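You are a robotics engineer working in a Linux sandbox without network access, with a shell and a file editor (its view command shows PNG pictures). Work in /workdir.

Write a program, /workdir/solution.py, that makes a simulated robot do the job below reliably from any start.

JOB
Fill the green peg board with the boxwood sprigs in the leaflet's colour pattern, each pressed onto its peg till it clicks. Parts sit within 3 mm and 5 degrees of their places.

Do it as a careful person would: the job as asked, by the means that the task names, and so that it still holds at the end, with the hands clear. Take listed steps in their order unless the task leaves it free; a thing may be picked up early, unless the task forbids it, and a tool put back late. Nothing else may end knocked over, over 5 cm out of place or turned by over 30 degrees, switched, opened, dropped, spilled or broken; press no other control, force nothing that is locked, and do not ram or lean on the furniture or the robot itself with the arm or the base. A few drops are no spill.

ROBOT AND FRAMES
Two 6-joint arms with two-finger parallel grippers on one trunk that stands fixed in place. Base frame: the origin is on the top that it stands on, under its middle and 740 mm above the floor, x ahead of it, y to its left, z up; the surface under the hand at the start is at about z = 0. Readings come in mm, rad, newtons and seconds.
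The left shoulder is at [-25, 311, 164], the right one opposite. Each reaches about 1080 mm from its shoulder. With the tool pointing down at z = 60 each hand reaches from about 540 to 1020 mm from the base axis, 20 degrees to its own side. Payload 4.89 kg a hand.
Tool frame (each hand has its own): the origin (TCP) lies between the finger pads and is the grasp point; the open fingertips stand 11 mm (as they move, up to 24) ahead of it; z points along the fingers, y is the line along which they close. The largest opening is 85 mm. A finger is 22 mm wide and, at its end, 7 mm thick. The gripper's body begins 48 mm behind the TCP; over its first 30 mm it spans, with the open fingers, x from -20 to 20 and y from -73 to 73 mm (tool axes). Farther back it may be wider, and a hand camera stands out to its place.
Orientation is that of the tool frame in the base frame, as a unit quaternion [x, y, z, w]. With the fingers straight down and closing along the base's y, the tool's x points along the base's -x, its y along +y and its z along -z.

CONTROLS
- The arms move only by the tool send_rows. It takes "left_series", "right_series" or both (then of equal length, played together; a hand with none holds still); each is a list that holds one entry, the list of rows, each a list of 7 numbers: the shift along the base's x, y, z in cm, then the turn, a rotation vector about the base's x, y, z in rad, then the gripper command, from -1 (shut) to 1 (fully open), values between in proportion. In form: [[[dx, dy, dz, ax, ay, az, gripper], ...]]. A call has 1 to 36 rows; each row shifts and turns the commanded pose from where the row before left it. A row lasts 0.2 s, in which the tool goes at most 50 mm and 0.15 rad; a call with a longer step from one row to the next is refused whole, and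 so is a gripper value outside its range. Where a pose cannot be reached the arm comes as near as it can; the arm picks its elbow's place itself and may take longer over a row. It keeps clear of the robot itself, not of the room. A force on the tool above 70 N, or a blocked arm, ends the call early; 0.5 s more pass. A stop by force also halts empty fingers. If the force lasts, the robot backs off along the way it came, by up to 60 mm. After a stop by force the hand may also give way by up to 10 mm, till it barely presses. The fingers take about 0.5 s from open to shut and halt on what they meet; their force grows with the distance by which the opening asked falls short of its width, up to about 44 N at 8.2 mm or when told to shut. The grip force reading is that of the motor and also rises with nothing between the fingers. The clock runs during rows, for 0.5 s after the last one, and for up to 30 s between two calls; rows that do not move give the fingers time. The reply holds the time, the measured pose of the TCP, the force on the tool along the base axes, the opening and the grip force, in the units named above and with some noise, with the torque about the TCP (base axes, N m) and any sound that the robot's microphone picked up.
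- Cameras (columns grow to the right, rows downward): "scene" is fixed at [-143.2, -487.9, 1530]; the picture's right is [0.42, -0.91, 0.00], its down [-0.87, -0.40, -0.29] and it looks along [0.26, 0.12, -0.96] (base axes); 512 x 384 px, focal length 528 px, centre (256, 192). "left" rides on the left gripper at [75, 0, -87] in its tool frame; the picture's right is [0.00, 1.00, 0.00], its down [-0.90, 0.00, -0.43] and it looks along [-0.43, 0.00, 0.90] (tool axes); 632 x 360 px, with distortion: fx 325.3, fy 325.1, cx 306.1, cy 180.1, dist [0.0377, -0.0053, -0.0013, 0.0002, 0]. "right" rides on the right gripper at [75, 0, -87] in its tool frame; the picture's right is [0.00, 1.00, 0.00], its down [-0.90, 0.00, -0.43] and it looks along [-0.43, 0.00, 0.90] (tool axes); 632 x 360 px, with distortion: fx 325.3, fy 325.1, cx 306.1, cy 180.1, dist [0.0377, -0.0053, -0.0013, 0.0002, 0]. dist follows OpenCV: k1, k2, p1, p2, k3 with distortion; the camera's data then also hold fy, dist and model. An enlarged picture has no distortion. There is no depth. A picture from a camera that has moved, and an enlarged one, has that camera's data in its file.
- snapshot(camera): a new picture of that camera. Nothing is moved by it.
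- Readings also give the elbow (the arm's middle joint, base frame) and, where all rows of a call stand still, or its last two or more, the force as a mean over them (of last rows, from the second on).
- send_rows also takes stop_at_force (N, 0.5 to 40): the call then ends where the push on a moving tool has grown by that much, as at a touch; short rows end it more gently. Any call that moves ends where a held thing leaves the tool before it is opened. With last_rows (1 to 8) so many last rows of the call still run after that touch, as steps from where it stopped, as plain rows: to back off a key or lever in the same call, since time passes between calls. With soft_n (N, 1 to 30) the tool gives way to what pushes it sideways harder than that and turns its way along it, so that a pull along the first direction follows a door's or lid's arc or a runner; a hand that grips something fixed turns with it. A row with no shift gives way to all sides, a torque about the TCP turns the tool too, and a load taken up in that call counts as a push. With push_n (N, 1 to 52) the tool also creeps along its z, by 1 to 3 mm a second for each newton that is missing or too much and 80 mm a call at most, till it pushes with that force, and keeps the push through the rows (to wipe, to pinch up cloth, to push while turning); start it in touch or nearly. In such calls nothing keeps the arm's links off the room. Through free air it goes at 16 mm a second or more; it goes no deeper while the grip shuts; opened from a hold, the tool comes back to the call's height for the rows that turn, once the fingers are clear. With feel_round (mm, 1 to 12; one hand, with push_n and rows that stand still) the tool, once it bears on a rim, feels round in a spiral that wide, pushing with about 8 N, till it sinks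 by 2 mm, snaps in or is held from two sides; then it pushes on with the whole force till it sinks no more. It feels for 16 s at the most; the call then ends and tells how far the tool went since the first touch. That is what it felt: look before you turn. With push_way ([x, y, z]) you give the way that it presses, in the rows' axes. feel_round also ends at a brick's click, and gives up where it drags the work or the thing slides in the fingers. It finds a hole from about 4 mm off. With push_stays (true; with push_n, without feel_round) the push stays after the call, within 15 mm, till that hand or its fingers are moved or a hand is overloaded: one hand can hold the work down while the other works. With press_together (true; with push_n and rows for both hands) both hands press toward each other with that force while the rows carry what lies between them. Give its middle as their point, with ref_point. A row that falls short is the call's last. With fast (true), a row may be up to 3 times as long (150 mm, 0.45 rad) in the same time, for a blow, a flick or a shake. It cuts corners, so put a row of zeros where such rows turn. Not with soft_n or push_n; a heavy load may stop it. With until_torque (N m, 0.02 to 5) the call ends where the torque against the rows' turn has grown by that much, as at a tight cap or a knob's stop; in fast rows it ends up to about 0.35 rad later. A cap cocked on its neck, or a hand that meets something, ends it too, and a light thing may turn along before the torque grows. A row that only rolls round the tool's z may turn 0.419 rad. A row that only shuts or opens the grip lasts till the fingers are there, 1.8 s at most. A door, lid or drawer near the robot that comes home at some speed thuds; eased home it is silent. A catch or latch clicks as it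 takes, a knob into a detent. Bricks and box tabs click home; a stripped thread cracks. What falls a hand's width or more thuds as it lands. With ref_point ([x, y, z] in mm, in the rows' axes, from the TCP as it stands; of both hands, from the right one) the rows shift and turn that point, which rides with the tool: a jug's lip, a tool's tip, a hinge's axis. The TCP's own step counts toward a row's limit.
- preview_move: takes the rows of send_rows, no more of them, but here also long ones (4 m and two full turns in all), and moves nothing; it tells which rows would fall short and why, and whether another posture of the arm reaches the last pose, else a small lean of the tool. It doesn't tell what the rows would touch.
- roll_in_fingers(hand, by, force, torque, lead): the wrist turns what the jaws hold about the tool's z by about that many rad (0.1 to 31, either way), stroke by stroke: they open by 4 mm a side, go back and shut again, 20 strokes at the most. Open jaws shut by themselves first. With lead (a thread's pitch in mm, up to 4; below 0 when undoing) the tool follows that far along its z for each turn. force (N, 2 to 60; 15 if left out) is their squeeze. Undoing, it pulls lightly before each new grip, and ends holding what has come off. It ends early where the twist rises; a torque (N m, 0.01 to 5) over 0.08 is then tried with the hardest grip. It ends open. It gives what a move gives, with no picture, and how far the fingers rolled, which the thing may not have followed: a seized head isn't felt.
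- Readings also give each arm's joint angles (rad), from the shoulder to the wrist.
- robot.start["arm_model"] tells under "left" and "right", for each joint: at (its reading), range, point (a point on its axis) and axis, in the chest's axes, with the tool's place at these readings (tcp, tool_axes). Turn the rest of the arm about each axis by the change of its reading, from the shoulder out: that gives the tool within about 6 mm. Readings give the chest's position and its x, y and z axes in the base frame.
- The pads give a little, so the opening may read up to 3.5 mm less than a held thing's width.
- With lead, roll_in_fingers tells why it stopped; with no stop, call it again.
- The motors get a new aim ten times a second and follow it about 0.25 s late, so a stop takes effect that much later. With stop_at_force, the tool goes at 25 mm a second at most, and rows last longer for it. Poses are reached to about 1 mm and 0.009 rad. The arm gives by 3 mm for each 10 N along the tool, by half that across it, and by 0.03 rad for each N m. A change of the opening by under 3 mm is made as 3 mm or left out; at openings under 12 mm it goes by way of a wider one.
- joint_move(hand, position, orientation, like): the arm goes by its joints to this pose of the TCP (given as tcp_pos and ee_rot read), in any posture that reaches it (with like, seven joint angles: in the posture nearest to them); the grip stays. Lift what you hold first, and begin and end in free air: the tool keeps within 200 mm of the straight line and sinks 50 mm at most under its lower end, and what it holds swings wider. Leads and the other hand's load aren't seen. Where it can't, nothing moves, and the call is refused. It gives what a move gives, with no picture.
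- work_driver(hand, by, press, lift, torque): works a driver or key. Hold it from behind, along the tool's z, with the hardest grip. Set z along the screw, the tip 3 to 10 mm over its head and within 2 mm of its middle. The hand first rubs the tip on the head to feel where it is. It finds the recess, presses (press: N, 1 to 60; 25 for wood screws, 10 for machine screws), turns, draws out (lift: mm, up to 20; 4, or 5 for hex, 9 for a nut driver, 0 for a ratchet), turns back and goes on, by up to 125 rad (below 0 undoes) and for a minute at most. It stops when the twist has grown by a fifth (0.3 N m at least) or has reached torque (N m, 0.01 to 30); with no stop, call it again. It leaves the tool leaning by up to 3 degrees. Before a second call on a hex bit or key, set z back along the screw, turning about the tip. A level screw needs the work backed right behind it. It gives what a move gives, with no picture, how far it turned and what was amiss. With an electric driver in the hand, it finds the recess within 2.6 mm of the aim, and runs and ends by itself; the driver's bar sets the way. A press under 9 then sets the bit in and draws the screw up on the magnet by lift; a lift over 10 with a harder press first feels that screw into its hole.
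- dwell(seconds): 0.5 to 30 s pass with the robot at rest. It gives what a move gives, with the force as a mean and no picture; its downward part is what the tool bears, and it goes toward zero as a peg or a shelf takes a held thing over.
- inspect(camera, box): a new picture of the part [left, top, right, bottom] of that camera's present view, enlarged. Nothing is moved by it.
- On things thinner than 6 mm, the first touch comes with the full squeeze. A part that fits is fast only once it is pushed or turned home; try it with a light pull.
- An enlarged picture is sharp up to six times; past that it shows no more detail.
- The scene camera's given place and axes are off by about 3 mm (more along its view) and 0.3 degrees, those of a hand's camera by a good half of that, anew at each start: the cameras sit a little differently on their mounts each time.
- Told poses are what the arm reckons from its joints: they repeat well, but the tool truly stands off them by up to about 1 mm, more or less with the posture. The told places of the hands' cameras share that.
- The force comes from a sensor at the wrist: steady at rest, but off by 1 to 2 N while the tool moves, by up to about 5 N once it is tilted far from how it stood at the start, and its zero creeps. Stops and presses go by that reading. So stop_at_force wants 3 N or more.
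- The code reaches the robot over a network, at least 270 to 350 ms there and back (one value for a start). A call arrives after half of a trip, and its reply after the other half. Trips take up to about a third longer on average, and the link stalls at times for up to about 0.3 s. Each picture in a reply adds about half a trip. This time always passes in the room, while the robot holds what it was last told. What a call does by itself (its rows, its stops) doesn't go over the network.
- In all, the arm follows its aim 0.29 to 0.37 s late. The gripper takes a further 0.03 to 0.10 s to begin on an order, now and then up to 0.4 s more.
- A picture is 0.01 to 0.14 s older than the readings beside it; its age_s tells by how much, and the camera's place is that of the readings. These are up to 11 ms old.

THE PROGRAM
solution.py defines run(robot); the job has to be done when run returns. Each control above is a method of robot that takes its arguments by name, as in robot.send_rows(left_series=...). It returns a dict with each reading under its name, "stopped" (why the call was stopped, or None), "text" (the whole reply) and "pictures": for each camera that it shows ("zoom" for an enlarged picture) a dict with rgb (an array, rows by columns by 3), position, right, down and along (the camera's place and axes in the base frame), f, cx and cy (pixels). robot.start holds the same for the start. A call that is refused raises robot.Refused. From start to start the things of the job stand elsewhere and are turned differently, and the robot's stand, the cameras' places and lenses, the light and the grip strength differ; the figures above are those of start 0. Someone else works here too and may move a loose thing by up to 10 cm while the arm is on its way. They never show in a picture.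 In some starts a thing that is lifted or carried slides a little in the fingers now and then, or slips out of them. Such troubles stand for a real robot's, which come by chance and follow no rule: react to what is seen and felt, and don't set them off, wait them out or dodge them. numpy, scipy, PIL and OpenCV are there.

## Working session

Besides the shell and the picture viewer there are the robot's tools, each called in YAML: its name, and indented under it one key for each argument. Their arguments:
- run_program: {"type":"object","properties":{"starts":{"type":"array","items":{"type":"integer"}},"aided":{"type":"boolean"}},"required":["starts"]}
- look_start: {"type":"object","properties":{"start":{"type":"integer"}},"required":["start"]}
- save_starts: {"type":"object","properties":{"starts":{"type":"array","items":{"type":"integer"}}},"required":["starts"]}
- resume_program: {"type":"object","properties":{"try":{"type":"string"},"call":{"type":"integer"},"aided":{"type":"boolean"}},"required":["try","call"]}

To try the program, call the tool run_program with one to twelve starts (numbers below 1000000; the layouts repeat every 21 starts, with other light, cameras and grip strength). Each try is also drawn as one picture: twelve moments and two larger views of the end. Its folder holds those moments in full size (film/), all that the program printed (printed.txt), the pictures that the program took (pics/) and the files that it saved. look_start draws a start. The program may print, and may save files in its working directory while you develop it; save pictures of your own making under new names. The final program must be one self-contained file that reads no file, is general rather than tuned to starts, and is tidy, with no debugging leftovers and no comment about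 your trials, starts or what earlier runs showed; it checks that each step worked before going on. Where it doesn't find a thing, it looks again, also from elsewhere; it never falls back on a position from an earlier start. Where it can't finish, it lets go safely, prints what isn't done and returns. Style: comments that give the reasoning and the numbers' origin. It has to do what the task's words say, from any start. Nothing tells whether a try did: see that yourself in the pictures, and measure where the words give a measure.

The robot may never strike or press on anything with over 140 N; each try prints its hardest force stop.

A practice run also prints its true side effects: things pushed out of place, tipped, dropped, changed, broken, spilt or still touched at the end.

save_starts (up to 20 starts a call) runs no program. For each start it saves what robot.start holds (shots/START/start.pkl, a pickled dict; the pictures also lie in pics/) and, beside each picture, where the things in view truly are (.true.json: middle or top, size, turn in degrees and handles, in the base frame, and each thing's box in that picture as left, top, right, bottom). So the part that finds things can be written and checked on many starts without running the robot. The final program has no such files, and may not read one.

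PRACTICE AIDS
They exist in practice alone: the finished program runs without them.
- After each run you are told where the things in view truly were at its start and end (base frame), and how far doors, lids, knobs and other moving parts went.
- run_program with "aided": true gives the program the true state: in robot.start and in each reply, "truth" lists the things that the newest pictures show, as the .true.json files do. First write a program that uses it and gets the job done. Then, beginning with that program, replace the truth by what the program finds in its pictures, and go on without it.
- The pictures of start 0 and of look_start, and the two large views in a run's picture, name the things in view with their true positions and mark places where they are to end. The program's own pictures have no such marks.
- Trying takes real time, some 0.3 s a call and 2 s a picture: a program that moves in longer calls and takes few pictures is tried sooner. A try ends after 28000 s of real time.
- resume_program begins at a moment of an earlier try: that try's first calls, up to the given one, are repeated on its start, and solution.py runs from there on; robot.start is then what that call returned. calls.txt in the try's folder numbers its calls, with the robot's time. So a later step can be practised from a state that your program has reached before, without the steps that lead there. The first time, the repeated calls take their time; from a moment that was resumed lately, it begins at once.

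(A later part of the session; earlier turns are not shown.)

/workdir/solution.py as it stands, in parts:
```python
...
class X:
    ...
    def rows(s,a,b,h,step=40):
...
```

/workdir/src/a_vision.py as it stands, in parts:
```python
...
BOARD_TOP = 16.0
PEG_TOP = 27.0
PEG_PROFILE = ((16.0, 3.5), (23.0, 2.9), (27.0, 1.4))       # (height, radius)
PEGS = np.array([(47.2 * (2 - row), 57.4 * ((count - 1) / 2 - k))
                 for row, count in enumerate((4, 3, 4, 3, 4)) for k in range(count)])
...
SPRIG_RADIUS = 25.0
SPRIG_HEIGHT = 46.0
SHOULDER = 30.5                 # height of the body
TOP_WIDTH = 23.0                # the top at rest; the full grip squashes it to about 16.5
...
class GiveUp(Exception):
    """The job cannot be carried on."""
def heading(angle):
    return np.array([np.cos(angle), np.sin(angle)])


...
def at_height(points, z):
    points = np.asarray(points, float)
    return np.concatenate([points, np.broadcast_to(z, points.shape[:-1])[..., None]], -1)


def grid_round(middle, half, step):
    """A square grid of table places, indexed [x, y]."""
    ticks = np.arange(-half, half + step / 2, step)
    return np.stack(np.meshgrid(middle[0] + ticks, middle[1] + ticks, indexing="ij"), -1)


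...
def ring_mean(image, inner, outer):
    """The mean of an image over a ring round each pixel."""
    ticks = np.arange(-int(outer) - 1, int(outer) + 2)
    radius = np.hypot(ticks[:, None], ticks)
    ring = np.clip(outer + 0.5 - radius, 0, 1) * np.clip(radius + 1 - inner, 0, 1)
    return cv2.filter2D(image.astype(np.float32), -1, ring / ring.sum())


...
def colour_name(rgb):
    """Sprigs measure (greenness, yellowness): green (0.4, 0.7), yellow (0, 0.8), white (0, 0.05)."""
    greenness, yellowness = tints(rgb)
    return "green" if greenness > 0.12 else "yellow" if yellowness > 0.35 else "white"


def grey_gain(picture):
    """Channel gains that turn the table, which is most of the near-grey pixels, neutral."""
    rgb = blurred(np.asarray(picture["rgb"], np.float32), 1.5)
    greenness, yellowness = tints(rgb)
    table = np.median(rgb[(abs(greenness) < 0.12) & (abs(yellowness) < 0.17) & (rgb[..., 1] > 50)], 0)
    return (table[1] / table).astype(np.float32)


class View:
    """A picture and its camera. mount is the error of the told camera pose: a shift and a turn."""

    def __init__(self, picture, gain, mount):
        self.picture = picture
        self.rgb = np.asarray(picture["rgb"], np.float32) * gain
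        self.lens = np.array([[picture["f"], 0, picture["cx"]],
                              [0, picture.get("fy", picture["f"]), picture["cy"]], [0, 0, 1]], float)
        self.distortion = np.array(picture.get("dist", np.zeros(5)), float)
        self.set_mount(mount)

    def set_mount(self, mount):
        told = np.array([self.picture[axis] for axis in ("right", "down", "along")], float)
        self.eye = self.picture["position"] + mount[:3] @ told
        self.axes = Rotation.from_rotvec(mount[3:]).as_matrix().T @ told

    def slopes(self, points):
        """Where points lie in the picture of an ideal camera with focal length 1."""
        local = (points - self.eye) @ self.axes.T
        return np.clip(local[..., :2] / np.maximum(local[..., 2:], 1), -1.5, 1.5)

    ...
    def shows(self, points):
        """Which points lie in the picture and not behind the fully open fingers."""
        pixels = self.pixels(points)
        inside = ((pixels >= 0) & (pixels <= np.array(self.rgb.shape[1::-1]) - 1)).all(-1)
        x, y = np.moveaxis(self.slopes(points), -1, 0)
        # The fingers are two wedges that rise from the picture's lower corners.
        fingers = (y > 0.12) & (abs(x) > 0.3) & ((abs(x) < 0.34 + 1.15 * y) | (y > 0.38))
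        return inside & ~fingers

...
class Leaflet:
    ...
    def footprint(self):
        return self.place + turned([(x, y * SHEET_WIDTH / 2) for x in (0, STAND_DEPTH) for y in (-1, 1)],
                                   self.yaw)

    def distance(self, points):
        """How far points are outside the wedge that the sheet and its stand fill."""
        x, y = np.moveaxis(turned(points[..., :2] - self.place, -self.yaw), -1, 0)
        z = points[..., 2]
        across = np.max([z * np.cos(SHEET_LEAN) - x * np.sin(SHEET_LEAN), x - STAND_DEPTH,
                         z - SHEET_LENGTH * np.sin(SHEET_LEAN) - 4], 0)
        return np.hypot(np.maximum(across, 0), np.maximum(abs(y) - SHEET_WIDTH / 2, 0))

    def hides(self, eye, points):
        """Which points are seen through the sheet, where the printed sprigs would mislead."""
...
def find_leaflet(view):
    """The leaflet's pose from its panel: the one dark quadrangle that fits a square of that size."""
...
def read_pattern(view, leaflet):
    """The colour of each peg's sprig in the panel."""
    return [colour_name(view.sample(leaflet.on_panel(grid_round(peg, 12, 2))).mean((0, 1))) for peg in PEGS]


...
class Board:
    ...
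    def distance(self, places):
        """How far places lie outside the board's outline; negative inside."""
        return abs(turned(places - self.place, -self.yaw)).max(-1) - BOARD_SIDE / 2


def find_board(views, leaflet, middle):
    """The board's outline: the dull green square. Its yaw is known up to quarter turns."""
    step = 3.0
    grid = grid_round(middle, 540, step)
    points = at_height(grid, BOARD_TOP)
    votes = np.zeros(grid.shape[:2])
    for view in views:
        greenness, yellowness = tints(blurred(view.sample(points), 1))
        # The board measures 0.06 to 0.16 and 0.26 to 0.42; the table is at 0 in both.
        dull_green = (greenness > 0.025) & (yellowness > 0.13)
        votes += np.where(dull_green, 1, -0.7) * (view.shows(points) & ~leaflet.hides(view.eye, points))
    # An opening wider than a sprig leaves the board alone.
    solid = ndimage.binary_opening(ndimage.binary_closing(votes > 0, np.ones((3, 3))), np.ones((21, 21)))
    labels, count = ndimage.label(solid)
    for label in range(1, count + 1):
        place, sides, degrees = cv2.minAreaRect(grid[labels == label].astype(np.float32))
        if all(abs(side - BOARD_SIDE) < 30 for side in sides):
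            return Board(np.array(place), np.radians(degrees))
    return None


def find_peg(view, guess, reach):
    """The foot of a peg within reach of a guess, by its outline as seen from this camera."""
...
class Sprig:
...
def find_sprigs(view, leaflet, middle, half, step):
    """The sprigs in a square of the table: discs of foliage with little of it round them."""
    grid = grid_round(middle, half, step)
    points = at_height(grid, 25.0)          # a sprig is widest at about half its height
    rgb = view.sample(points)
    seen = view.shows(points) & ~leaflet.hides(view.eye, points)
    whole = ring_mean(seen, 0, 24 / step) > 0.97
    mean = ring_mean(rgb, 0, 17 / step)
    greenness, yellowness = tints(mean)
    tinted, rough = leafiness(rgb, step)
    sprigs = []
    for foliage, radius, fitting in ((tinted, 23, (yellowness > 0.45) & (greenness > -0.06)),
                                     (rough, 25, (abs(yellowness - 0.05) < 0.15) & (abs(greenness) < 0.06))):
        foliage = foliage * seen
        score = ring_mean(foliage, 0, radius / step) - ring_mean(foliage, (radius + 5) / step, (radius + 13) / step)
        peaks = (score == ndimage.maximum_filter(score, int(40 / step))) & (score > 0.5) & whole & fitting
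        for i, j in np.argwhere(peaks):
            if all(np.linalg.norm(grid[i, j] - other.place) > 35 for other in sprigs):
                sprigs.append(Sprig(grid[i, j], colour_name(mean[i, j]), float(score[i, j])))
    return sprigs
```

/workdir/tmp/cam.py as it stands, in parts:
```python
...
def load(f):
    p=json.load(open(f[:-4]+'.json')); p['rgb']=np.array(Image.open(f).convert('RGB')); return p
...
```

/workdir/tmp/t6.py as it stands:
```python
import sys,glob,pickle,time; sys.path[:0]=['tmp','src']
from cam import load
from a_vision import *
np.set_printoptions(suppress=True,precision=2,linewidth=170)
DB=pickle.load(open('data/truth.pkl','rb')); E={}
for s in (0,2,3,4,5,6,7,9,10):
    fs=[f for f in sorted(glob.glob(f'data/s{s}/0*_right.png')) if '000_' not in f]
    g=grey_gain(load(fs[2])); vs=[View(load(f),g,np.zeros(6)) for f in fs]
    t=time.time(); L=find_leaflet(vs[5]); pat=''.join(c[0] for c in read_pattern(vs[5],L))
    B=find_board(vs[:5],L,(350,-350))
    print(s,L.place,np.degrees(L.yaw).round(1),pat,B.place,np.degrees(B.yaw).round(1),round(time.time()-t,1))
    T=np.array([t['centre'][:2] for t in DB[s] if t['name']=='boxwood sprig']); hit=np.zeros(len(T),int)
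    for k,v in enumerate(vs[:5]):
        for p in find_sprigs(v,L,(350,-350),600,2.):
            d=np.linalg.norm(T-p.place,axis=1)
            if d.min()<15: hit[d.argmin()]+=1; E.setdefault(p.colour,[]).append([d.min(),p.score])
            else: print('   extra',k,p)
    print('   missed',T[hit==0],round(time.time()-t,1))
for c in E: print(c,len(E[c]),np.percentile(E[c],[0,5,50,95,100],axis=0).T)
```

```bash
cd /workdir; python3 - <<'E'
import re
s=open('src/a_vision.py').read()
s=s.replace("PEG_PROFILE = ((16.0, 3.5), (23.0, 2.9), (27.0, 1.4))","PEG_PROFILE = ((16.0, 3.2), (23.5, 3.0), (27.0, 1.4))")
s=s.replace('''    def __init__(self, picture, gain, mount):
        self.picture = picture
''','''    def __init__(self, picture, gain, mount, holding=False):
        self.picture = picture
        self.holding = holding
''')
s=s.replace('''        """Which points lie in the picture and not behind the fully open fingers."""''','''        """Which points lie in the picture and not behind the fingers or the sprig in them."""''')
s=s.replace('''        # The fingers are two wedges that rise from the picture's lower corners.
''','''        if self.holding:
            return inside & (y < np.where(abs(x) < 0.25, -0.12, 0.12))
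        # The open fingers are two wedges that rise from the picture's lower corners.
''')
s=s.replace('''    solid = ndimage.binary_opening(ndimage.binary_closing(votes > 0, np.ones((3, 3))), np.ones((21, 21)))
''','''    solid = ndimage.binary_fill_holes(ndimage.binary_closing(votes > 0, np.ones((3, 3))))
    solid = ndimage.binary_opening(solid, np.ones((21, 21)))
''')
a=s.index('    sprigs = []\n    for foliage'); 
s=s[:a]+'''    # Shade can tint the board as strongly as a leaf, and an edge is rough too, but only along a line.
    tinted_disc = (yellowness > 0.48) & (greenness > -0.06) & (ring_mean(rough, 0, 17 / step) > 0.35)
    white_disc = (abs(yellowness - 0.05) < 0.15) & (abs(greenness) < 0.06)
    sprigs = []
    for foliage, radius, fitting, least in ((tinted, 23, tinted_disc, 0.5), (rough, 25, white_disc, 0.66)):
        foliage = foliage * seen
        score = ring_mean(foliage, 0, radius / step) - ring_mean(foliage, (radius + 5) / step, (radius + 13) / step)
        peaks = (score == ndimage.maximum_filter(score, int(40 / step))) & (score > least) & whole & fitting
        for i, j in np.argwhere(peaks):
            if all(np.linalg.norm(grid[i, j] - other.place) > 35 for other in sprigs):
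                sprigs.append(Sprig(grid[i, j], colour_name(mean[i, j]), float(score[i, j])))
    return sprigs
'''
open('src/a_vision.py','w').write(s)
E
python3 tmp/t6.py | grep -v "^[0-9]" | cut -c1-100 | awk '{printf "%s; ", $0} /missed/{print ""}' | sed 's/Sprig(place=array//g; s/  */ /g' | cut -c1-420
cat > src/b_arm.py <<'E'


# A pose is (x, y, z, yaw, lean): where the foot of a gripped sprig is, or would be, and how the
# hand stands over it. At yaw 0 the fingers close along y and the camera is on the -x side; a
# positive lean swings the hand about the closing line so that the camera comes to the top.
FINGERTIPS = 24.0               # ahead of the TCP when nearly shut
FINGER_HALF_WIDTH = 11.0
GRIP_HEIGHT = SHOULDER + 2      # of the fingertips over the foot: just clear of the body
CAMERA = np.array([75.0, 0.0, -87.0])
FULLY_OPEN = 85.0

# Balls (x, y, z, radius) in the tool frame that enclose fingers, knuckles, body and camera.
HAND_BALLS = np.array([(0, side * y, z, radius) for side in (-1, 1)
                       for y, z, radius in ((22, 5, 17), (38, -30, 22), (50, -62, 24))]
                      + [(0, 0, z, 45) for z in (-100, -140, -185)] + [(75, 0, -100, 35)], float)
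# The wrist, from the arm model: its middle behind the TCP, its two offsets and its housings' size.
WRIST_BEHIND, WRIST_LINK, WRIST_ASIDE, WRIST_RADIUS = 242.0, 100.0, 134.0, 60.0


def pose_at(place, z, yaw, lean):
    return np.array([place[0], place[1], z, yaw, lean], float)


def raised(pose, z):
    return pose_at(pose, z, *pose[3:])


def tool_turn(yaw, lean):
    return Rotation.from_euler("ZY", [yaw, lean + np.pi])


def foot_in_tool(lean):
    """Where the foot of an upright sprig lies in the frame of a hand that grips it with this lean.

    A leaning finger reaches lowest with one corner, so the sprig's axis is put 4 mm from it."""
    aside = -7 * np.clip(lean / np.radians(28), -1, 1)
    drop = GRIP_HEIGHT + (FINGER_HALF_WIDTH - abs(aside)) * abs(np.sin(lean))
    return np.array([aside - drop * np.sin(lean), 0, FINGERTIPS + drop * np.cos(lean)])


def tool_frame(pose):
    """The TCP and the tool's turn at a pose."""
    turn = tool_turn(*pose[3:])
    return pose[:3] - turn.apply(foot_in_tool(pose[4])), turn


def sighting(point, z, yaw, lean, angle):
    """The pose at height z whose camera sees a point at this angle from the tool's z."""
    tcp, turn = tool_frame(pose_at((0, 0), z, yaw, lean))
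    eye, ray = tcp + turn.apply(CAMERA), turn.apply([-np.sin(angle), 0, np.cos(angle)])
    return pose_at(point[:2] - (eye + ray * (point[2] - eye[2]) / ray[2])[:2], z, yaw, lean)


def steps_along(start, path, step, turn_step):
    """Poses along straight legs, with the TCP's steps no longer than given."""
    poses = []
    for end in path:
        turning = np.linalg.norm(end[3:] - start[3:])
        length = np.linalg.norm(end[:3] - start[:3]) + 65 * abs(end[4] - start[4]) + 30 * abs(end[3] - start[3])
        count = int(max(length / step, turning / turn_step)) + 1
        poses += [start + (end - start) * k / count for k in range(1, count + 1)]
        start = end
    return poses


class Arm:
    """One arm, moved by poses. Rows are relative, so it keeps track of what was last commanded."""

    def __init__(self, robot, side):
        self.robot, self.side = robot, side
        self.base = np.array(robot.start["arm_model"][side]["point"][0][:2], float)
        self.reply = robot.start
        self.opening = FULLY_OPEN
        self.sounds = ""
        self.pose = np.zeros(5)
        self.resync()

    def read(self, name):
        return np.array(self.reply[f"{self.side}_{name}"], float)

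    def measured(self):
        return self.read("tcp_pos"), Rotation.from_quat(self.read("ee_rot"))

    def where(self, point_in_tool):
        tcp, turn = self.measured()
        return tcp + turn.apply(point_in_tool)

    def width(self):
        return float(self.read("grip_width"))

    def support(self):
        """The upward force on the tool."""
        return float(self.read("wrist_force")[2])

    def resync(self):
        """Take the measured pose as the commanded one, as the robot does after a stop."""
        self.aim = self.measured()
        across, closing, _ = self.aim[1].as_matrix().T
        yaw = np.arctan2(-closing[0], closing[1])
        yaw += 2 * np.pi * np.round((self.pose[3] - yaw) / (2 * np.pi))
        lean = np.arctan2(across[2], -across[:2] @ heading(yaw))
        self.pose = np.r_[self.where(foot_in_tool(lean)), yaw, lean]

    def bearing(self, place):
        return np.arctan2(*(place[:2] - self.base)[::-1])

    def radius(self, place):
        return np.linalg.norm(place[:2] - self.base)

    def rows_to(self, poses):
        rows, (tcp, turn) = [], self.aim
        for next_tcp, next_turn in map(tool_frame, poses):
            rows.append(np.r_[(next_tcp - tcp) / 10, (next_turn * turn.inv()).as_rotvec(),
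                              2 * self.opening / FULLY_OPEN - 1].tolist())
            tcp, turn = next_tcp, next_turn
        return rows

    def send(self, rows, **options):
        self.reply = self.robot.send_rows(**{f"{self.side}_series": [rows]}, **options)
        self.sounds += str(self.reply.get("heard") or "")
        if self.reply["stopped"]:
            self.resync()
        return not self.reply["stopped"]

    def move(self, path, step=40.0, **options):
        """Go through the poses; False if the robot stopped on the way."""
        poses, start = [], self.pose
        for end in path:
            # A row of rest at each corner keeps the lagging arm from cutting it.
            poses += steps_along(start, [end], step, 0.13) + [end]
            start = end
        for first in range(0, len(poses), 36):
            part = poses[first:first + 36]
            if not self.send(self.rows_to(part), **options):
                return False
            self.pose, self.aim = part[-1], tool_frame(part[-1])
        return True

    def arrive(self, path, step=40.0):
        """Move through free air and make sure of the end: a stop can leave the command offset."""
        for _ in range(3):
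            if not self.move(path, step):
                return False
            tcp, turn = self.measured()
            if np.linalg.norm(tcp - self.aim[0]) < 2 and (turn * self.aim[1].inv()).magnitude() < 0.02:
                return True
            self.resync()
            path = path[-1:]
        return False

    def grip(self, opening):
        """Set the fingers, the arm at rest; gives the width that they came to."""
        self.opening = opening
        self.send([[0.0] * 6 + [2 * opening / FULLY_OPEN - 1]] * 2)
        return self.width()

    def reaches(self, path):
        """Whether the robot itself allows this path; its preview knows its own body and joints."""
        step, poses = 30.0, None
        while poses is None or len(poses) > 36:
            poses = steps_along(self.pose, path, step, step / 150)
            step *= 1.3
        try:
            reply = self.robot.preview_move(**{f"{self.side}_series": [self.rows_to(poses)]})
        except self.robot.Refused:
            return False
        return not re.search(r"row \d", str(reply.get(f"{self.side} hand would fall short", "")))

    def balls(self, pose):
        """Centres and radii of balls round the hand and the wrist; None if the arm can't stand so."""
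        tcp, turn = tool_frame(pose)
        along = turn.apply([0, 0, 1])
        wrist = tcp - WRIST_BEHIND * along
        if self.radius(wrist) < WRIST_ASIDE + 30:
            return None
        swing = self.bearing(wrist) - np.arcsin(WRIST_ASIDE / self.radius(wrist))
        aside = np.r_[heading(swing + np.pi / 2), 0]
        link = np.cross(along, aside)
        knuckle = wrist - WRIST_LINK * link / np.linalg.norm(link)
        forearm_end = knuckle - WRIST_ASIDE * aside
        # Upper arm and forearm are 817 mm together, from a shoulder 164 mm up; joint 6 ends at 3.05.
        if np.hypot(self.radius(forearm_end), forearm_end[2] - 164) > 790 or abs(swing - pose[3]) > 2.75:
            return None
        return (np.vstack([tcp + turn.apply(HAND_BALLS[:, :3]), wrist, knuckle, forearm_end]),
                np.r_[HAND_BALLS[:, 3], [WRIST_RADIUS] * 3])
E
cat > src/c_job.py <<'E'


CARRY = 75.0                    # foot height on the way: over the sprigs on the board, which end at 62
HOVER = 85.0                    # foot height for close pictures
HIGH = 345.0                    # over the leaflet
APPROACH_OPENING = 48.0         # 12 mm a side round the top, and still clear of the neighbours
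LOOSE_OPENING = 38.0
PRESS_LIMIT = 50.0              # push fits need up to 45 N
LEANS = np.radians([0, 15, 28, 38, 50, 62])     # past 62 degrees the hand would brush other sprigs
# How near the arm's base axis a sprig can be gripped with these leans, from the robot's previews.
NEAREST = (205, 160, 126, 120, 115, 112)
# Survey poses (x and y from the arm's base, yaw and lean in degrees). At a lean of 25 degrees
# the camera looks straight down. The second set looks past whatever hid a sprig in the first.
SURVEYS = (((270, 0, 0, 25), (330, -290, -10, -8), (10, -270, -88, 25), (50, 270, 80, 25),
            (170, 470, 65, 15), (330, 430, 10, -8)),
           ((330, 560, 20, -15), (130, 600, 75, 25), (200, 200, 45, 25), (300, 130, 0, 10),
            (300, -130, 0, 10), (200, -200, -45, 25), (340, -380, 0, -18), (90, -370, -75, 15)))
# The socket finds the peg from about 1.8 mm off, so tries 2.4 mm apart leave no gap.
SEARCH = [np.zeros(2)] + [radius * heading(2 * np.pi * k / count)
                          for radius, count in ((2.4, 6), (4.6, 12)) for k in range(count)]


class Job:
    def __init__(self, robot):
        self.robot = robot
        self.arm = Arm(robot, "right")
        self.gain = np.ones(3, np.float32)
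        self.mount = np.zeros(6)
        self.leaflet = None
        self.board = None
        self.pattern = []
        self.filled = set()
        self.sprigs = []                # the loose ones
        self.table = []                 # places where things were seen to stand
        self.foot = None                # of the held sprig, in the tool frame

    # ---- Moving among the things

    def is_clear(self, pose):
        """Whether the hand, and a sprig in it, keep off the leaflet, the wall and the arm's base."""
        balls = self.arm.balls(pose)
        if balls is None or self.arm.radius(pose) < np.interp(pose[4], LEANS, NEAREST) - 3:
            return False
        if self.leaflet is None:
            return True
        centres, radii = balls
        # The wall lies somewhere beyond the farthest thing that stands on the table.
        wall = max(place[0] for place in self.table)
        sprig = pose[:3] + (0, 0, SPRIG_HEIGHT / 2)
        return ((self.leaflet.distance(centres) > radii + 8).all() and (centres[:, 0] + radii < wall).all()
                and (pose[2] < HOVER / 2 or self.leaflet.distance(sprig) > SPRIG_RADIUS + 3))

    def is_clear_along(self, start, path):
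        return all(map(self.is_clear, steps_along(start, path, 20, 0.2)))

    def in_the_open(self, pose):
        """The nearest pose that is well away from the arm's base, the mast and the leaflet."""
        place = pose[:2]
        if self.arm.radius(pose) < 280:
            place = self.arm.base + 280 * heading(self.arm.bearing(pose))
        elif self.leaflet is not None:
            place = (np.clip(pose[0], 230, self.leaflet.footprint()[:, 0].min() - 110), pose[1])
        return pose_at(place, *pose[2:])

    def route(self, goal, then=()):
        """A path to the goal that is clear and in reach, as are the poses that follow it; or None."""
        start = raised(self.arm.pose, max(self.arm.pose[2], CARRY))
        end = raised(goal, max(goal[2], CARRY))
        leave, enter = self.in_the_open(start), self.in_the_open(end)
        hub = pose_at(self.arm.base + (290, 0), max(start[2], end[2]), 0, 0)
        for vias in ([], [enter], [leave], [leave, enter], [leave, hub, enter],
                     [raised(start, HIGH), raised(hub, HIGH), raised(end, HIGH)]):
            path = [start] * bool(start[2] > self.arm.pose[2]) + vias + [end] + [goal] * bool(end[2] > goal[2])
            if self.is_clear_along(start, vias + [end]) and self.arm.reaches(path + list(then)):
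                return path
        return None

    def travel(self, path):
        """Follow a route, more slowly with a sprig so that it would not fly far if it slipped."""
        return path is not None and self.arm.arrive(path, 44 if self.foot is None else 30)

    # ---- Looking

    def view(self):
        picture = self.robot.snapshot(camera="right")["pictures"]["right"]
        return View(picture, self.gain, self.mount, holding=self.foot is not None)

    def view_from(self, pose):
        if self.foot is None:
            self.arm.opening = FULLY_OPEN
        return self.view() if self.travel(self.route(pose)) else None

    def view_of(self, point, height=HOVER, angle=np.radians(18)):
        """A close picture of a point, from the first pose that is clear and has a free sight."""
        bearing = self.arm.bearing(point)
        poses = [sighting(point, z, bearing + yaw, lean, angle) for z in (height, height + 70)
                 for lean in np.radians([0, 15, 28, -12]) for yaw in np.radians([0, 30, -30, 60, -60, 90, -90])]
        rim = point + at_height([SPRIG_RADIUS * heading(k) for k in range(7)], 0)
        tries = 0
        for pose in poses:
            tcp, turn = tool_frame(pose)
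            if self.is_clear(pose) and not self.leaflet.hides(tcp + turn.apply(CAMERA), rim).any():
                view = self.view_from(pose)
                tries += 1
                if view is not None or tries == 8:
                    return view
        return None

    def survey_pose(self, x, y, yaw, lean):
        return pose_at(self.arm.base + (x, y), HIGH, *np.radians([yaw, lean]))

    def survey(self, poses):
        views = (self.view_from(self.survey_pose(*pose)) for pose in poses)
        return [view for view in views if view is not None]

    def read_leaflet(self):
        for y, yaw in ((20, 0), (150, 0), (-110, 0), (300, 10), (-220, -10), (150, 30)):
            view = self.view_from(raised(self.survey_pose(270, y, yaw, -20), HIGH - 60))
            leaflet = view and find_leaflet(view)
            if leaflet:
                self.leaflet = leaflet
                self.table += list(leaflet.footprint())
                self.pattern = read_pattern(view, leaflet)
                return
        raise GiveUp("the leaflet was not found")

    def note_sprigs(self, view, middle, half, step):
        """Bring the list of loose sprigs up to date with a picture; gives those that it shows."""
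        shown = []
        for new in find_sprigs(view, self.leaflet, middle, half, step):
            if any(np.linalg.norm(new.place - peg) < 30 for peg in self.board.pegs()[list(self.filled)]):
                continue
            known = [old for old in self.sprigs if np.linalg.norm(old.place - new.place) < 32]
            if known:
                known[0].place, known[0].colour, known[0].score = new.place, new.colour, new.score
            else:
                self.sprigs.append(new)
            shown.append(known[0] if known else new)
            self.table.append(new.place + (SPRIG_RADIUS - 8, 0))
        return shown

    def note_survey(self, views):
        for view in views:
            self.note_sprigs(view, self.arm.base + (300, 80), 600, 2.0)

    def sight_pegs(self, view, board, reach):
        """The free pegs that a picture shows from no more than 35 degrees off the vertical."""
        near = [(index, peg) for index, peg in enumerate(board.pegs()) if index not in self.filled
                and np.linalg.norm(peg - view.eye[:2]) < 0.7 * (view.eye[2] - BOARD_TOP)]
        found = {index: find_peg(view, peg, reach) for index, peg in near}
        return {index: place for index, place in found.items() if place is not None}

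    def fit_board(self, board, views, reach, calibrate):
        """Fit the peg lattice, and if asked the camera's mount, to pictures; None if it won't fit."""
        seen = [(view, index, view.slopes(at_height(place, BOARD_TOP)))
                for view in views for index, place in self.sight_pegs(view, board, reach).items()]
        if len(seen) < (20 if calibrate else 1):
            return None

        def misfit(guess):
            """Each term over its expected error: 0.001 rad a peg, 2 mm and 0.004 rad for the mount."""
            pegs = at_height(Board(guess[:2], guess[2]).pegs(), BOARD_TOP)
            mount = guess[3:] if calibrate else self.mount
            for view in views:
                view.set_mount(mount)
            errors = [(view.slopes(pegs[index]) - slopes) / 0.001 for view, index, slopes in seen]
            return np.r_[np.ravel(errors), (guess[2] - board.yaw) / 0.03, guess[3:6] / 2, guess[6:] / 0.004]

        fit = least_squares(misfit, np.r_[board.place, board.yaw, np.zeros(6)], loss="soft_l1",
                            x_scale=[1, 1, 0.01, 1, 1, 1, 0.005, 0.005, 0.005])
        if np.median(abs(fit.fun[:-7])) > 3:
            return None
        if calibrate:
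            self.mount = fit.x[3:]
        return Board(fit.x[:2], fit.x[2])

    def set_up(self, views):
        """Find the board and calibrate the camera: the error of its mount turns with the hand."""
        outline = find_board(views, self.leaflet, self.arm.base + (300, 80))
        if outline is None:
            return False
        spot = self.in_the_open(pose_at(outline.place, HOVER, 0, 0))
        views = [self.view_from(pose_at(spot, z, self.arm.bearing(spot) + yaw, 0))
                 for z, yaw in ((HOVER + 50, -2.5), (HOVER, -1.6), (HOVER + 50, -0.5), (HOVER, 0.5), (HOVER, 1.7))]
        views = [view for view in views if view is not None]
        # Of the square's four turns, those two face the reader; only one has its pegs in the lattice.
        quarter = np.pi / 2
        first = self.leaflet.yaw - quarter + (outline.yaw - self.leaflet.yaw) % quarter
        boards = [Board(outline.place, yaw) for yaw in (first, first + quarter)]
        board = max(boards, key=lambda board: sum(len(self.sight_pegs(view, board, 10)) for view in views))
        self.board = self.fit_board(board, views, 10, calibrate=True)
        return self.board is not None

    def find_board_again(self):
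        """The board is not where it was: take its outline from above, then its free pegs."""
        middle = at_height(self.board.place, BOARD_TOP)
        for shifts in (((0, 0), (70, 0)), ((-60, 60), (0, -90), (90, 0))):
            views = [self.view_of(middle + (*shift, 0), HIGH, np.radians(10)) for shift in shifts]
            outline = find_board([view for view in views if view], self.leaflet, self.board.place)
            if outline:
                turn = (outline.yaw - self.board.yaw + np.pi / 4) % (np.pi / 2) - np.pi / 4
                self.board = Board(outline.place, self.board.yaw + turn)
                return

    # ---- Gripping

    def grips(self, place, z, leans):
        """Clear gripping poses at a place, those first that face away from the arm's base."""
        for lean in leans:
            for yaw in np.radians(sorted(range(-110, 131, 15), key=lambda yaw: abs(yaw - 10))):
                pose = pose_at(place, z, self.arm.bearing(place) + yaw, lean)
                if self.is_clear(pose) and self.is_clear_along(pose, [raised(pose, CARRY)]):
                    yield pose

    def crossed_grips(self, place, z, lean):
        """Pairs of an upright first squeeze and a final grip at right angles to it."""
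        if self.arm.radius(place) < 232:        # the upright hand can't turn freely nearer than that
            return
        for grip in self.grips(place, z, [lean]):
            for turn in (-np.pi / 2, np.pi / 2):
                squeeze = pose_at(place, z, grip[3] + turn, 0)
                if self.is_clear_along(raised(squeeze, CARRY), [squeeze, grip]):
                    yield [squeeze, grip]

    def pinch(self):
        """Shut the fingers; whether they have a sprig's top between them."""
        return 13 < self.arm.grip(0) < TOP_WIDTH - 2

    def back_off(self):
        """Let go, rise, and forget the hold."""
        self.foot = None
        self.arm.grip(max(self.arm.width() + 14, LOOSE_OPENING) if self.arm.width() < 70 else FULLY_OPEN)
        self.arm.arrive([raised(self.arm.pose, max(self.arm.pose[2], HOVER))])

    def take(self, sprig, choices):
        """Grip a sprig by the first choice of poses in reach; each pose centres it along one line."""
        arm = self.arm
        arm.opening = APPROACH_OPENING
        for _, poses in zip(range(12), choices):
            path = self.route(raised(poses[0], poses[0][2] + 22), then=poses + [raised(poses[-1], CARRY)])
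            if path is not None:
                break
        else:
            return False
        if not (self.travel(path) and arm.move(poses[:1], step=5, stop_at_force=8)):
            self.back_off()
            return False
        lines = []
        for pose in poses:
            if lines:
                arm.grip(LOOSE_OPENING)
            if not ((not lines or arm.move([pose])) and self.pinch()):
                self.back_off()
                return False
            # The top now lies in the plane midway between the pads.
            top = arm.where(foot_in_tool(pose[4])) + tool_error(arm, pose, SHOULDER + 7)
            lines.append((heading(pose[3] + np.pi / 2), top[:2]))
        if len(lines) == 1:
            lines.append((heading(pose[3]), sprig.place))
        axis = np.linalg.solve([normal for normal, _ in lines], [normal @ point for normal, point in lines])
        tcp, turn = arm.measured()
        self.foot = turn.inv().apply(at_height(axis, pose[2]) - tcp) * (1, 0, 1)
        self.sprigs.remove(sprig)
        return True

    def still_holds(self):
        if self.arm.width() < 10:
            self.foot = None
        return self.foot is not None

    def free_spots(self, near):
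        """Places with room for the hand, between things that stand on the table, nearest first."""
        hull = cv2.convexHull(np.array(self.table, np.float32))
        spots = [spot for spot in grid_round(self.arm.base + (260, 80), 500, 20).reshape(-1, 2)
                 if 270 < self.arm.radius(spot) < 600 and spot[0] > 160 and self.board.distance(spot) > 55
                 and self.leaflet.distance(at_height(spot, 0)) > 90 and np.linalg.norm(spot) > 220
                 and cv2.pointPolygonTest(hull, tuple(map(float, spot)), True) > 0
                 and all(np.linalg.norm(spot - sprig.place) > 75 for sprig in self.sprigs)]
        return sorted(spots, key=lambda spot: np.linalg.norm(spot - near[:2]))

    def put_down(self, colour, lean, next_lean):
        """Stand the held sprig on the table where it can be gripped afresh with next_lean."""
        tried = []
        for spot in self.free_spots(self.arm.pose):
            if len(tried) == 6 or not self.still_holds():
                break
            if any(np.linalg.norm(spot - other) < 60 for other in tried):
                continue
            pose = next(self.grips(spot, 0, [lean]), None)
            if pose is None or next(self.crossed_grips(spot, 0, next_lean), None) is None:
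                continue
            tried.append(spot)
            if not self.travel(self.route(raised(pose, CARRY), then=[pose])):
                continue
            # A touch higher up than a slid sprig could explain means that something is in the way.
            self.arm.move([raised(pose, -1)], step=5, stop_at_force=6)
            if self.still_holds() and self.arm.pose[2] < 14:
                self.back_off()
                self.sprigs.append(Sprig(spot, colour, 1.0))
                return self.sprigs[-1]
            self.arm.arrive([raised(pose, CARRY)])
        if self.still_holds():
            raise GiveUp("there is no free place to put a sprig down")
        return None

    def look_closely(self, sprig):
        """Measure a sprig anew just before gripping it, since someone may have moved it."""
        view = self.view_of(at_height(sprig.place, 25.0))
        if view is None:
            return False
        if sprig not in self.note_sprigs(view, sprig.place, 130, 1.0):
            self.sprigs.remove(sprig)
            return False
        return True

    def choose(self, colour, lean):
        """A loose sprig of this colour, by preference one that can be gripped as needed."""
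        for poses in ((),) + SURVEYS:
            self.note_survey(self.survey(poses))
            sprigs = [sprig for sprig in self.sprigs if sprig.colour == colour and sprig.failures < 4]
            if sprigs:
                return min(sprigs, key=lambda sprig: (
                    sprig.failures, next(self.crossed_grips(sprig.place, 0, lean), None) is None, -sprig.score))
        return None

    def fetch(self, sprig, colour, lean):
        """Take a sprig, centred; one in a tight corner is first moved to where there is room."""
        for _ in range(2):
            if not (self.look_closely(sprig) and sprig.colour == colour):
                break
            if self.take(sprig, self.crossed_grips(sprig.place, 0, lean)):
                return True
            leans = sorted(np.r_[LEANS, -LEANS[1:3]], key=abs)
            if not self.take(sprig, ([pose] for pose in self.grips(sprig.place, 0, leans))):
                break
            sprig = self.put_down(colour, self.arm.pose[4], lean)
            if sprig is None:
                return False
        sprig.failures += 1
        return False

    # ---- Pressing on

    def stance(self, peg):
        """The yaw and the least lean with which the hand can work at a peg, with room to search."""
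        yaw = self.arm.bearing(peg) + np.radians(10)
        spare = [self.arm.radius(peg) - nearest for nearest in NEAREST]
        return yaw, next((lean for lean, room in zip(LEANS, spare) if room > 6), LEANS[-1])

    def sight_peg(self, index, lean):
        """Where a peg is, seen past the held sprig from nearly the posture of the press.

        The arm's own error of up to 1 mm is then the same in the picture as in the press."""
        for attempt in range(3):
            peg = self.board.pegs()[index]
            yaw = self.stance(peg)[0]
            pose = sighting(at_height(peg, BOARD_TOP), HOVER, yaw, min(lean, LEANS[2]), np.radians(10))
            view = self.view_from(pose)
            if not self.still_holds():
                return None
            place = view and find_peg(view, peg, 8)
            if place is not None:
                if np.linalg.norm(place - peg) > 2:
                    self.board = self.fit_board(self.board, [view], 10, calibrate=False) or self.board
                return place
            if attempt < 2:
                self.find_board_again()
        return None

    def feel_for_peg(self, place, yaw, lean):
        """Lower the sprig till its socket has taken the peg's tip; the pose there, or None."""
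        arm = self.arm
        for offset in SEARCH:
            above = pose_at(place + offset, PEG_TOP + 4, yaw, lean)
            if not (arm.move([raised(arm.pose, above[2]), above], step=3) and self.still_holds()):
                return None
            unloaded = arm.support()
            error = place + offset - arm.where(self.foot)[:2]
            above[:2] += error
            # 4.5 mm down, a sprig that stands on the peg's tip bears about 13 N.
            if not arm.move([above, raised(above, PEG_TOP - 4.5)], step=1.5):
                return None
            if arm.support() - unloaded < 6 or arm.width() > TOP_WIDTH - 2:
                return arm.pose
        return None

    def press_home(self, pose):
        """Press harder step by step till the click; the arm gives about 1 mm for each 3 N."""
        arm = self.arm
        for depth in range(2, 24, 3):
            if "snap" in arm.sounds or arm.support() > PRESS_LIMIT:
                break
            if not arm.move([raised(pose, BOARD_TOP - depth)], step=2):
                break
        arm.move([raised(pose, arm.pose[2] + max(arm.support(), 0) / 3)], step=3)
        return "snap" in arm.sounds

    def plant(self, index, lean):
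        """Put the held sprig on a peg; whether it clicked."""
        place = self.sight_peg(index, lean)
        if place is None:
            return False
        yaw = self.stance(place)[0]
        above = pose_at(place, PEG_TOP + 14, yaw, lean)
        self.arm.sounds = ""
        if not (self.travel(self.route(above, then=[raised(above, BOARD_TOP)])) and self.still_holds()):
            return False
        pose = self.feel_for_peg(place, yaw, lean)
        if pose is None or not self.press_home(pose):
            return False
        self.back_off()
        return True

    def fill(self, index):
        colour = self.pattern[index]
        for _ in range(12):
            lean = self.stance(self.board.pegs()[index])[1]
            sprig = self.choose(colour, lean)
            if sprig is None:
                return
            if not self.fetch(sprig, colour, lean):
                continue
            if self.plant(index, lean):
                self.filled.add(index)
                return
            if self.still_holds():
                self.put_down(colour, lean, lean)

    # ---- The whole job

    def prepare(self):
        left = Arm(self.robot, "left")
        parked = pose_at(left.base + (340, 30), HIGH, 0, 0)
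        if not (left.arrive([raised(left.pose, HIGH), parked]) and self.arm.arrive([raised(self.arm.pose, HIGH)])):
            raise GiveUp("the hands could not be raised")
        middle = self.view_from(self.survey_pose(*SURVEYS[0][0]))
        if middle is None:
            raise GiveUp("the hand could not get over the table")
        self.gain = grey_gain(middle.picture)
        self.read_leaflet()
        views = [View(middle.picture, self.gain, self.mount)] + self.survey(SURVEYS[0][1:])
        if not self.set_up(views):
            views = self.survey(SURVEYS[1])
            if not self.set_up(views):
                raise GiveUp("the board and its pegs were not found")
        for view in views:
            view.set_mount(self.mount)
        self.note_survey(views)

    def work(self):
        self.prepare()
        # The leaflet's steps go from the rarest colour to the commonest. Within a colour the pegs
        # that need a leaning hand come first, while there are most sprigs to choose from.
        order = sorted(range(len(PEGS)), key=lambda index: (
            self.pattern.count(self.pattern[index]), self.arm.radius(self.board.pegs()[index])))
        for index in order:
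            self.fill(index)


def tool_error(arm, pose, height):
    """How a point this high on the sprig's axis is displaced by the hand's small error in turn."""
    return (arm.measured()[1] * tool_turn(*pose[3:]).inv()).apply([0, 0, height])


def run(robot):
    job = Job(robot)
    try:
        job.work()
    except GiveUp as reason:
        print(f"Stopped: {reason}.")
    if len(job.filled) < len(PEGS):
        print(f"Not done: {len(PEGS) - len(job.filled)} pegs have no sprig.")
E
cat > src/z_debug.py <<'E'


# ======== dev only
import functools as _ft, time as _time
np.set_printoptions(suppress=True,precision=2,linewidth=200)
_N=[0]; _depth=[0]; _last=[None]
class _Proxy:
    def __init__(s,r): s.r=r; s.start=r.start; s.Refused=r.Refused
    def __getattr__(s,name):
        f=getattr(s.r,name)
        def g(**kw):
            r=f(**kw); _N[0]+=1
            if name=='send_rows':
                _last[0]=r
                print('   '*_depth[0]+f"#{_N[0]} t={r['time_s']} n={len(list(kw.values())[0][0])}",r['right_tcp_pos'],'F',r['right_wrist_force'],'T',r['right_torque'],'w',r['right_grip_width'],r.get('heard') or '', ('STOP '+str(r['stopped'])) if r['stopped'] else '')
            elif name=='preview_move':
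                t=str(r.get('right hand would fall short',''))
                if t: print('   '*_depth[0]+f"#{_N[0]} preview",t[t.find('('):][:90])
            else:
                print('   '*_depth[0]+f"#{_N[0]}",name)
            if 'truth' in r and name=='snapshot' and _last[0]:
                p=np.array(_last[0]['right_tcp_pos']); th=r['truth']['things'] if isinstance(r['truth'],dict) else r['truth']
                th=[t for t in th if t['name']=='boxwood sprig']
                if th:
                    t=min(th,key=lambda t:np.linalg.norm(t['centre']-p)); print('   '*_depth[0]+'  TRUE',t['centre'],'tilt',t['tilt'],'yaw',t['yaw'])
                for t in th:
                    if t['tilt']>8: print('   '*_depth[0]+'  TILTED',t['centre'],t['tilt'],t['yaw'])
            return r
        return g
def _short(v):
    if isinstance(v,Sprig): return f"{v.colour}{v.place} s={v.score:.2f} f={v.failures}"
    if isinstance(v,(View,Job)) or hasattr(v,'__next__'): return type(v).__name__
    if isinstance(v,(list,tuple)): return '['+', '.join(_short(x) for x in v[:20])+']'
    if isinstance(v,float): return f'{v:.2f}'
    return str(v)
def _trace(name):
    f=getattr(Job,name)
    @_ft.wraps(f)
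    def g(self,*a,**k):
        print('   '*_depth[0]+'>',name,*[_short(x) for x in a]); _depth[0]+=1
        try: r=f(self,*a,**k)
        finally: _depth[0]-=1
        extra=''
        if name=='look_closely': extra=_short(a[0])
        if name=='take' and r: extra=str(self.foot-foot_in_tool(self.arm.pose[4]))+' pose '+str(self.arm.pose)
        if name=='sight_peg' and r is not None: extra='dev '+str(r-self.board.pegs()[a[0]])
        if name=='prepare': extra=f"{self.board} {self.leaflet} mount {self.mount[:3]} {np.degrees(self.mount[3:])} {''.join(c[0] for c in self.pattern)} n={len(self.sprigs)} "+_short(self.sprigs)
        print('   '*_depth[0]+'<',name,_short(r),extra); return r
    setattr(Job,name,g)
for _n in ('prepare fill choose fetch look_closely take put_down plant sight_peg feel_for_peg press_home find_board_again set_up fit_board '
           'stand_up check_board tip_over clear_peg recover sort_out').split():
    if hasattr(Job,_n): _trace(_n)
_run=run
def run(robot):
    t=_time.time()
    try: _run(_Proxy(robot))
    finally: print('REAL',round(_time.time()-t),'cpu',round(_time.process_time())); print(' '*2500)
E
cat > build.sh <<'E'
#!/bin/sh
# build.sh [dev]: src/*.py -> solution.py
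cd /workdir; cat src/a_vision.py src/b_arm.py src/c_job.py > solution.py
[ "$1" = dev ] && cat src/z_debug.py $2 >> solution.py
python3 -m py_compile solution.py && rm -rf __pycache__ && wc -l solution.py
E
chmod +x build.sh; ./build.sh dev
python3 - <<'E'
import sys; sys.path.insert(0,'/workdir')
import solution as S, numpy as np, pickle
print(S.tool_turn(0,0).as_quat().round(3), S.tool_turn(0,0.4).apply([0,0,1]).round(2), S.tool_frame(S.pose_at((0,0),0,0,0.5))[0])
class R: start=pickle.load(open('/workdir/shots/0/start.pkl','rb'))
a=S.Arm(R,'right'); print(a.pose, a.balls(a.pose)[0][-3:])
E
```

```text
 missed [[ 551. -633.]; 
 [ 633. -656.]] 1.6; missed [[ 662. -758.]; 
 [ 600. -602.]] 1.6; extra 2 ([352., -84.]), colour='green', score=0.6385766863822937, failures=0); extra 3 ([352., -80.]), colour='green', score=0.7646619081497192, failures=0); extra 3 ([ 402., -216.]), colour='green', score=0.7808416485786438, failures=0); extra 4 ([ 396., -216.]), colour='green', score=0.78106689453125, failures=0); missed [[ 601. -653.]] 1.3; 
 extra 2 ([ 208., -148.]), colour='green', score=0.8241487145423889, failures=0); extra 3 ([ 206., -142.]), colour='green', score=0.8599206805229187, failures=0); extra 4 ([ 202., -142.]), colour='green', score=0.8192113041877747, failures=0); missed [[ 619. -748.]] 1.4; 
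 missed [] 1.4; 
 missed [[ 591. -720.]; 
 [ 633. -636.]] 1.4; extra 2 ([312., -30.]), colour='white', score=0.8732078075408936, failures=0); missed [] 1.3; 
 extra 2 ([488., -22.]), colour='green', score=0.6609062552452087, failures=0); extra 3 ([486., -22.]), colour='green', score=0.7521909475326538, failures=0); missed [[ 667. -682.]; 
 [ 595. -693.]] 1.2; extra 2 ([190., -62.]), colour='green', score=0.8068298101425171, failures=0); extra 2 ([334., 24.]), colour='white', score=0.9035234451293945, failures=0); extra 3 ([190., -56.]), colour='green', score=0.8283625245094299, failures=0); extra 3 ([ 460., -262.]), colour='green', score=0.8053459525108337, failures=0); extra 4 ([186., -52.]), colour='green', score=0.7990427017211914, failures=0); ext
 [ 574. -703.]] 1.4; yellow 103 [[ 0. 1. 5. 9.79 12.17]; [ 0.71 0.84 0.92 0.97 0.98]]; green 175 [[ 0. 1. 4.12 8.49 12.08]; [ 0.53 0.65 0.8 0.86 0.91]]; white 34 [[ 1. 1.27 6.56 10.28 13.34]; [ 0.73 0.83 0.89 0.96 0.97]]; 
1042 solution.py
[0. 1. 0. 0.] [-0.39  0.   -0.92] [ 5.36  0.   58.84]
[ 208.1 -917.9  217.8    0.     0. ] [[ 208.1  -917.9   516.3 ]
 [ 205.28 -817.94  516.3 ]
 [  71.33 -821.72  516.3 ]]
```

run_program:
  starts: [2]
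  aided: true

```text
start 2: the program ran to its end; ended at 1044 s after 800 calls; force stops 0; side effects: none; picture: runs/017_start2/film.png
truly, at the start (base frame, mm): boxwood sprig middle [447.0, -633.0, 23.0], turned -68.0 degrees; boxwood sprig middle [662.0, -758.0, 23.0], turned 71.0 degrees; boxwood sprig middle [468.0, 56.0, 23.0], turned -57.0 degrees; boxwood sprig middle [344.0, -630.0, 23.0], turned 23.0 degrees; boxwood sprig middle [264.0, -710.0, 23.0], turned -118.0 degrees; boxwood sprig middle [374.0, -3.0, 23.0], turned 172.0 degrees; boxwood sprig middle [600.0, -602.0, 23.0], turned 107.0 degrees; boxwood sprig middle [169.0, -749.0, 23.0], turned 84.0 degrees; boxwood sprig middle [279.0, -795.0, 23.0], turned 146.0 degrees; boxwood sprig middle [432.0, -715.0, 23.0], turned 76.0 degrees; boxwood sprig middle [344.0, -710.0, 23.0], turned 144.0 degrees; boxwood sprig middle [390.0, -262.0, 23.0], turned 11.0 degrees; boxwood sprig middle [439.0, -790.0, 23.0], turned 88.0 degrees; boxwood sprig middle [236.0, -630.0, 23.0], turned 157.0 degrees; boxwood sprig middle [349.0, -104.0, 23.0], turned -169.0 degrees; boxwood sprig middle [278.0, -234.0, 23.0], turned -89.0 degrees
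truly, at the end (base frame, mm): boxwood sprig middle [233.0, -413.0, 39.0], turned -38.0 degrees; boxwood sprig middle [421.0, -527.0, 39.0], turned 84.0 degrees; boxwood sprig middle [420.0, -356.0, 39.0], turned -96.0 degrees; boxwood sprig middle [232.0, -356.0, 39.0], turned 79.0 degrees; boxwood sprig middle [327.0, -413.0, 39.0], turned -61.0 degrees; boxwood sprig middle [280.0, -442.0, 39.0], turned 112.0 degrees; boxwood sprig middle [374.0, -385.0, 39.0], turned 71.0 degrees; boxwood sprig middle [421.0, -470.0, 39.0], turned 146.0 degrees; boxwood sprig middle [327.0, -470.0, 39.0], turned -166.0 degrees; boxwood sprig middle [280.0, -385.0, 39.0], turned 125.0 degrees; boxwood sprig middle [327.0, -527.0, 39.0], turned 168.0 degrees; boxwood sprig middle [134.0, -523.0, 23.0], turned -16.0 degrees; boxwood sprig middle [374.0, -442.0, 39.0], turned -17.0 degrees; boxwood sprig middle [421.0, -413.0, 39.0], turned -151.0 degrees; boxwood sprig middle [326.0, -356.0, 39.0], turned -118.0 degrees; boxwood sprig middle [233.0, -527.0, 39.0], turned -94.0 degrees
```

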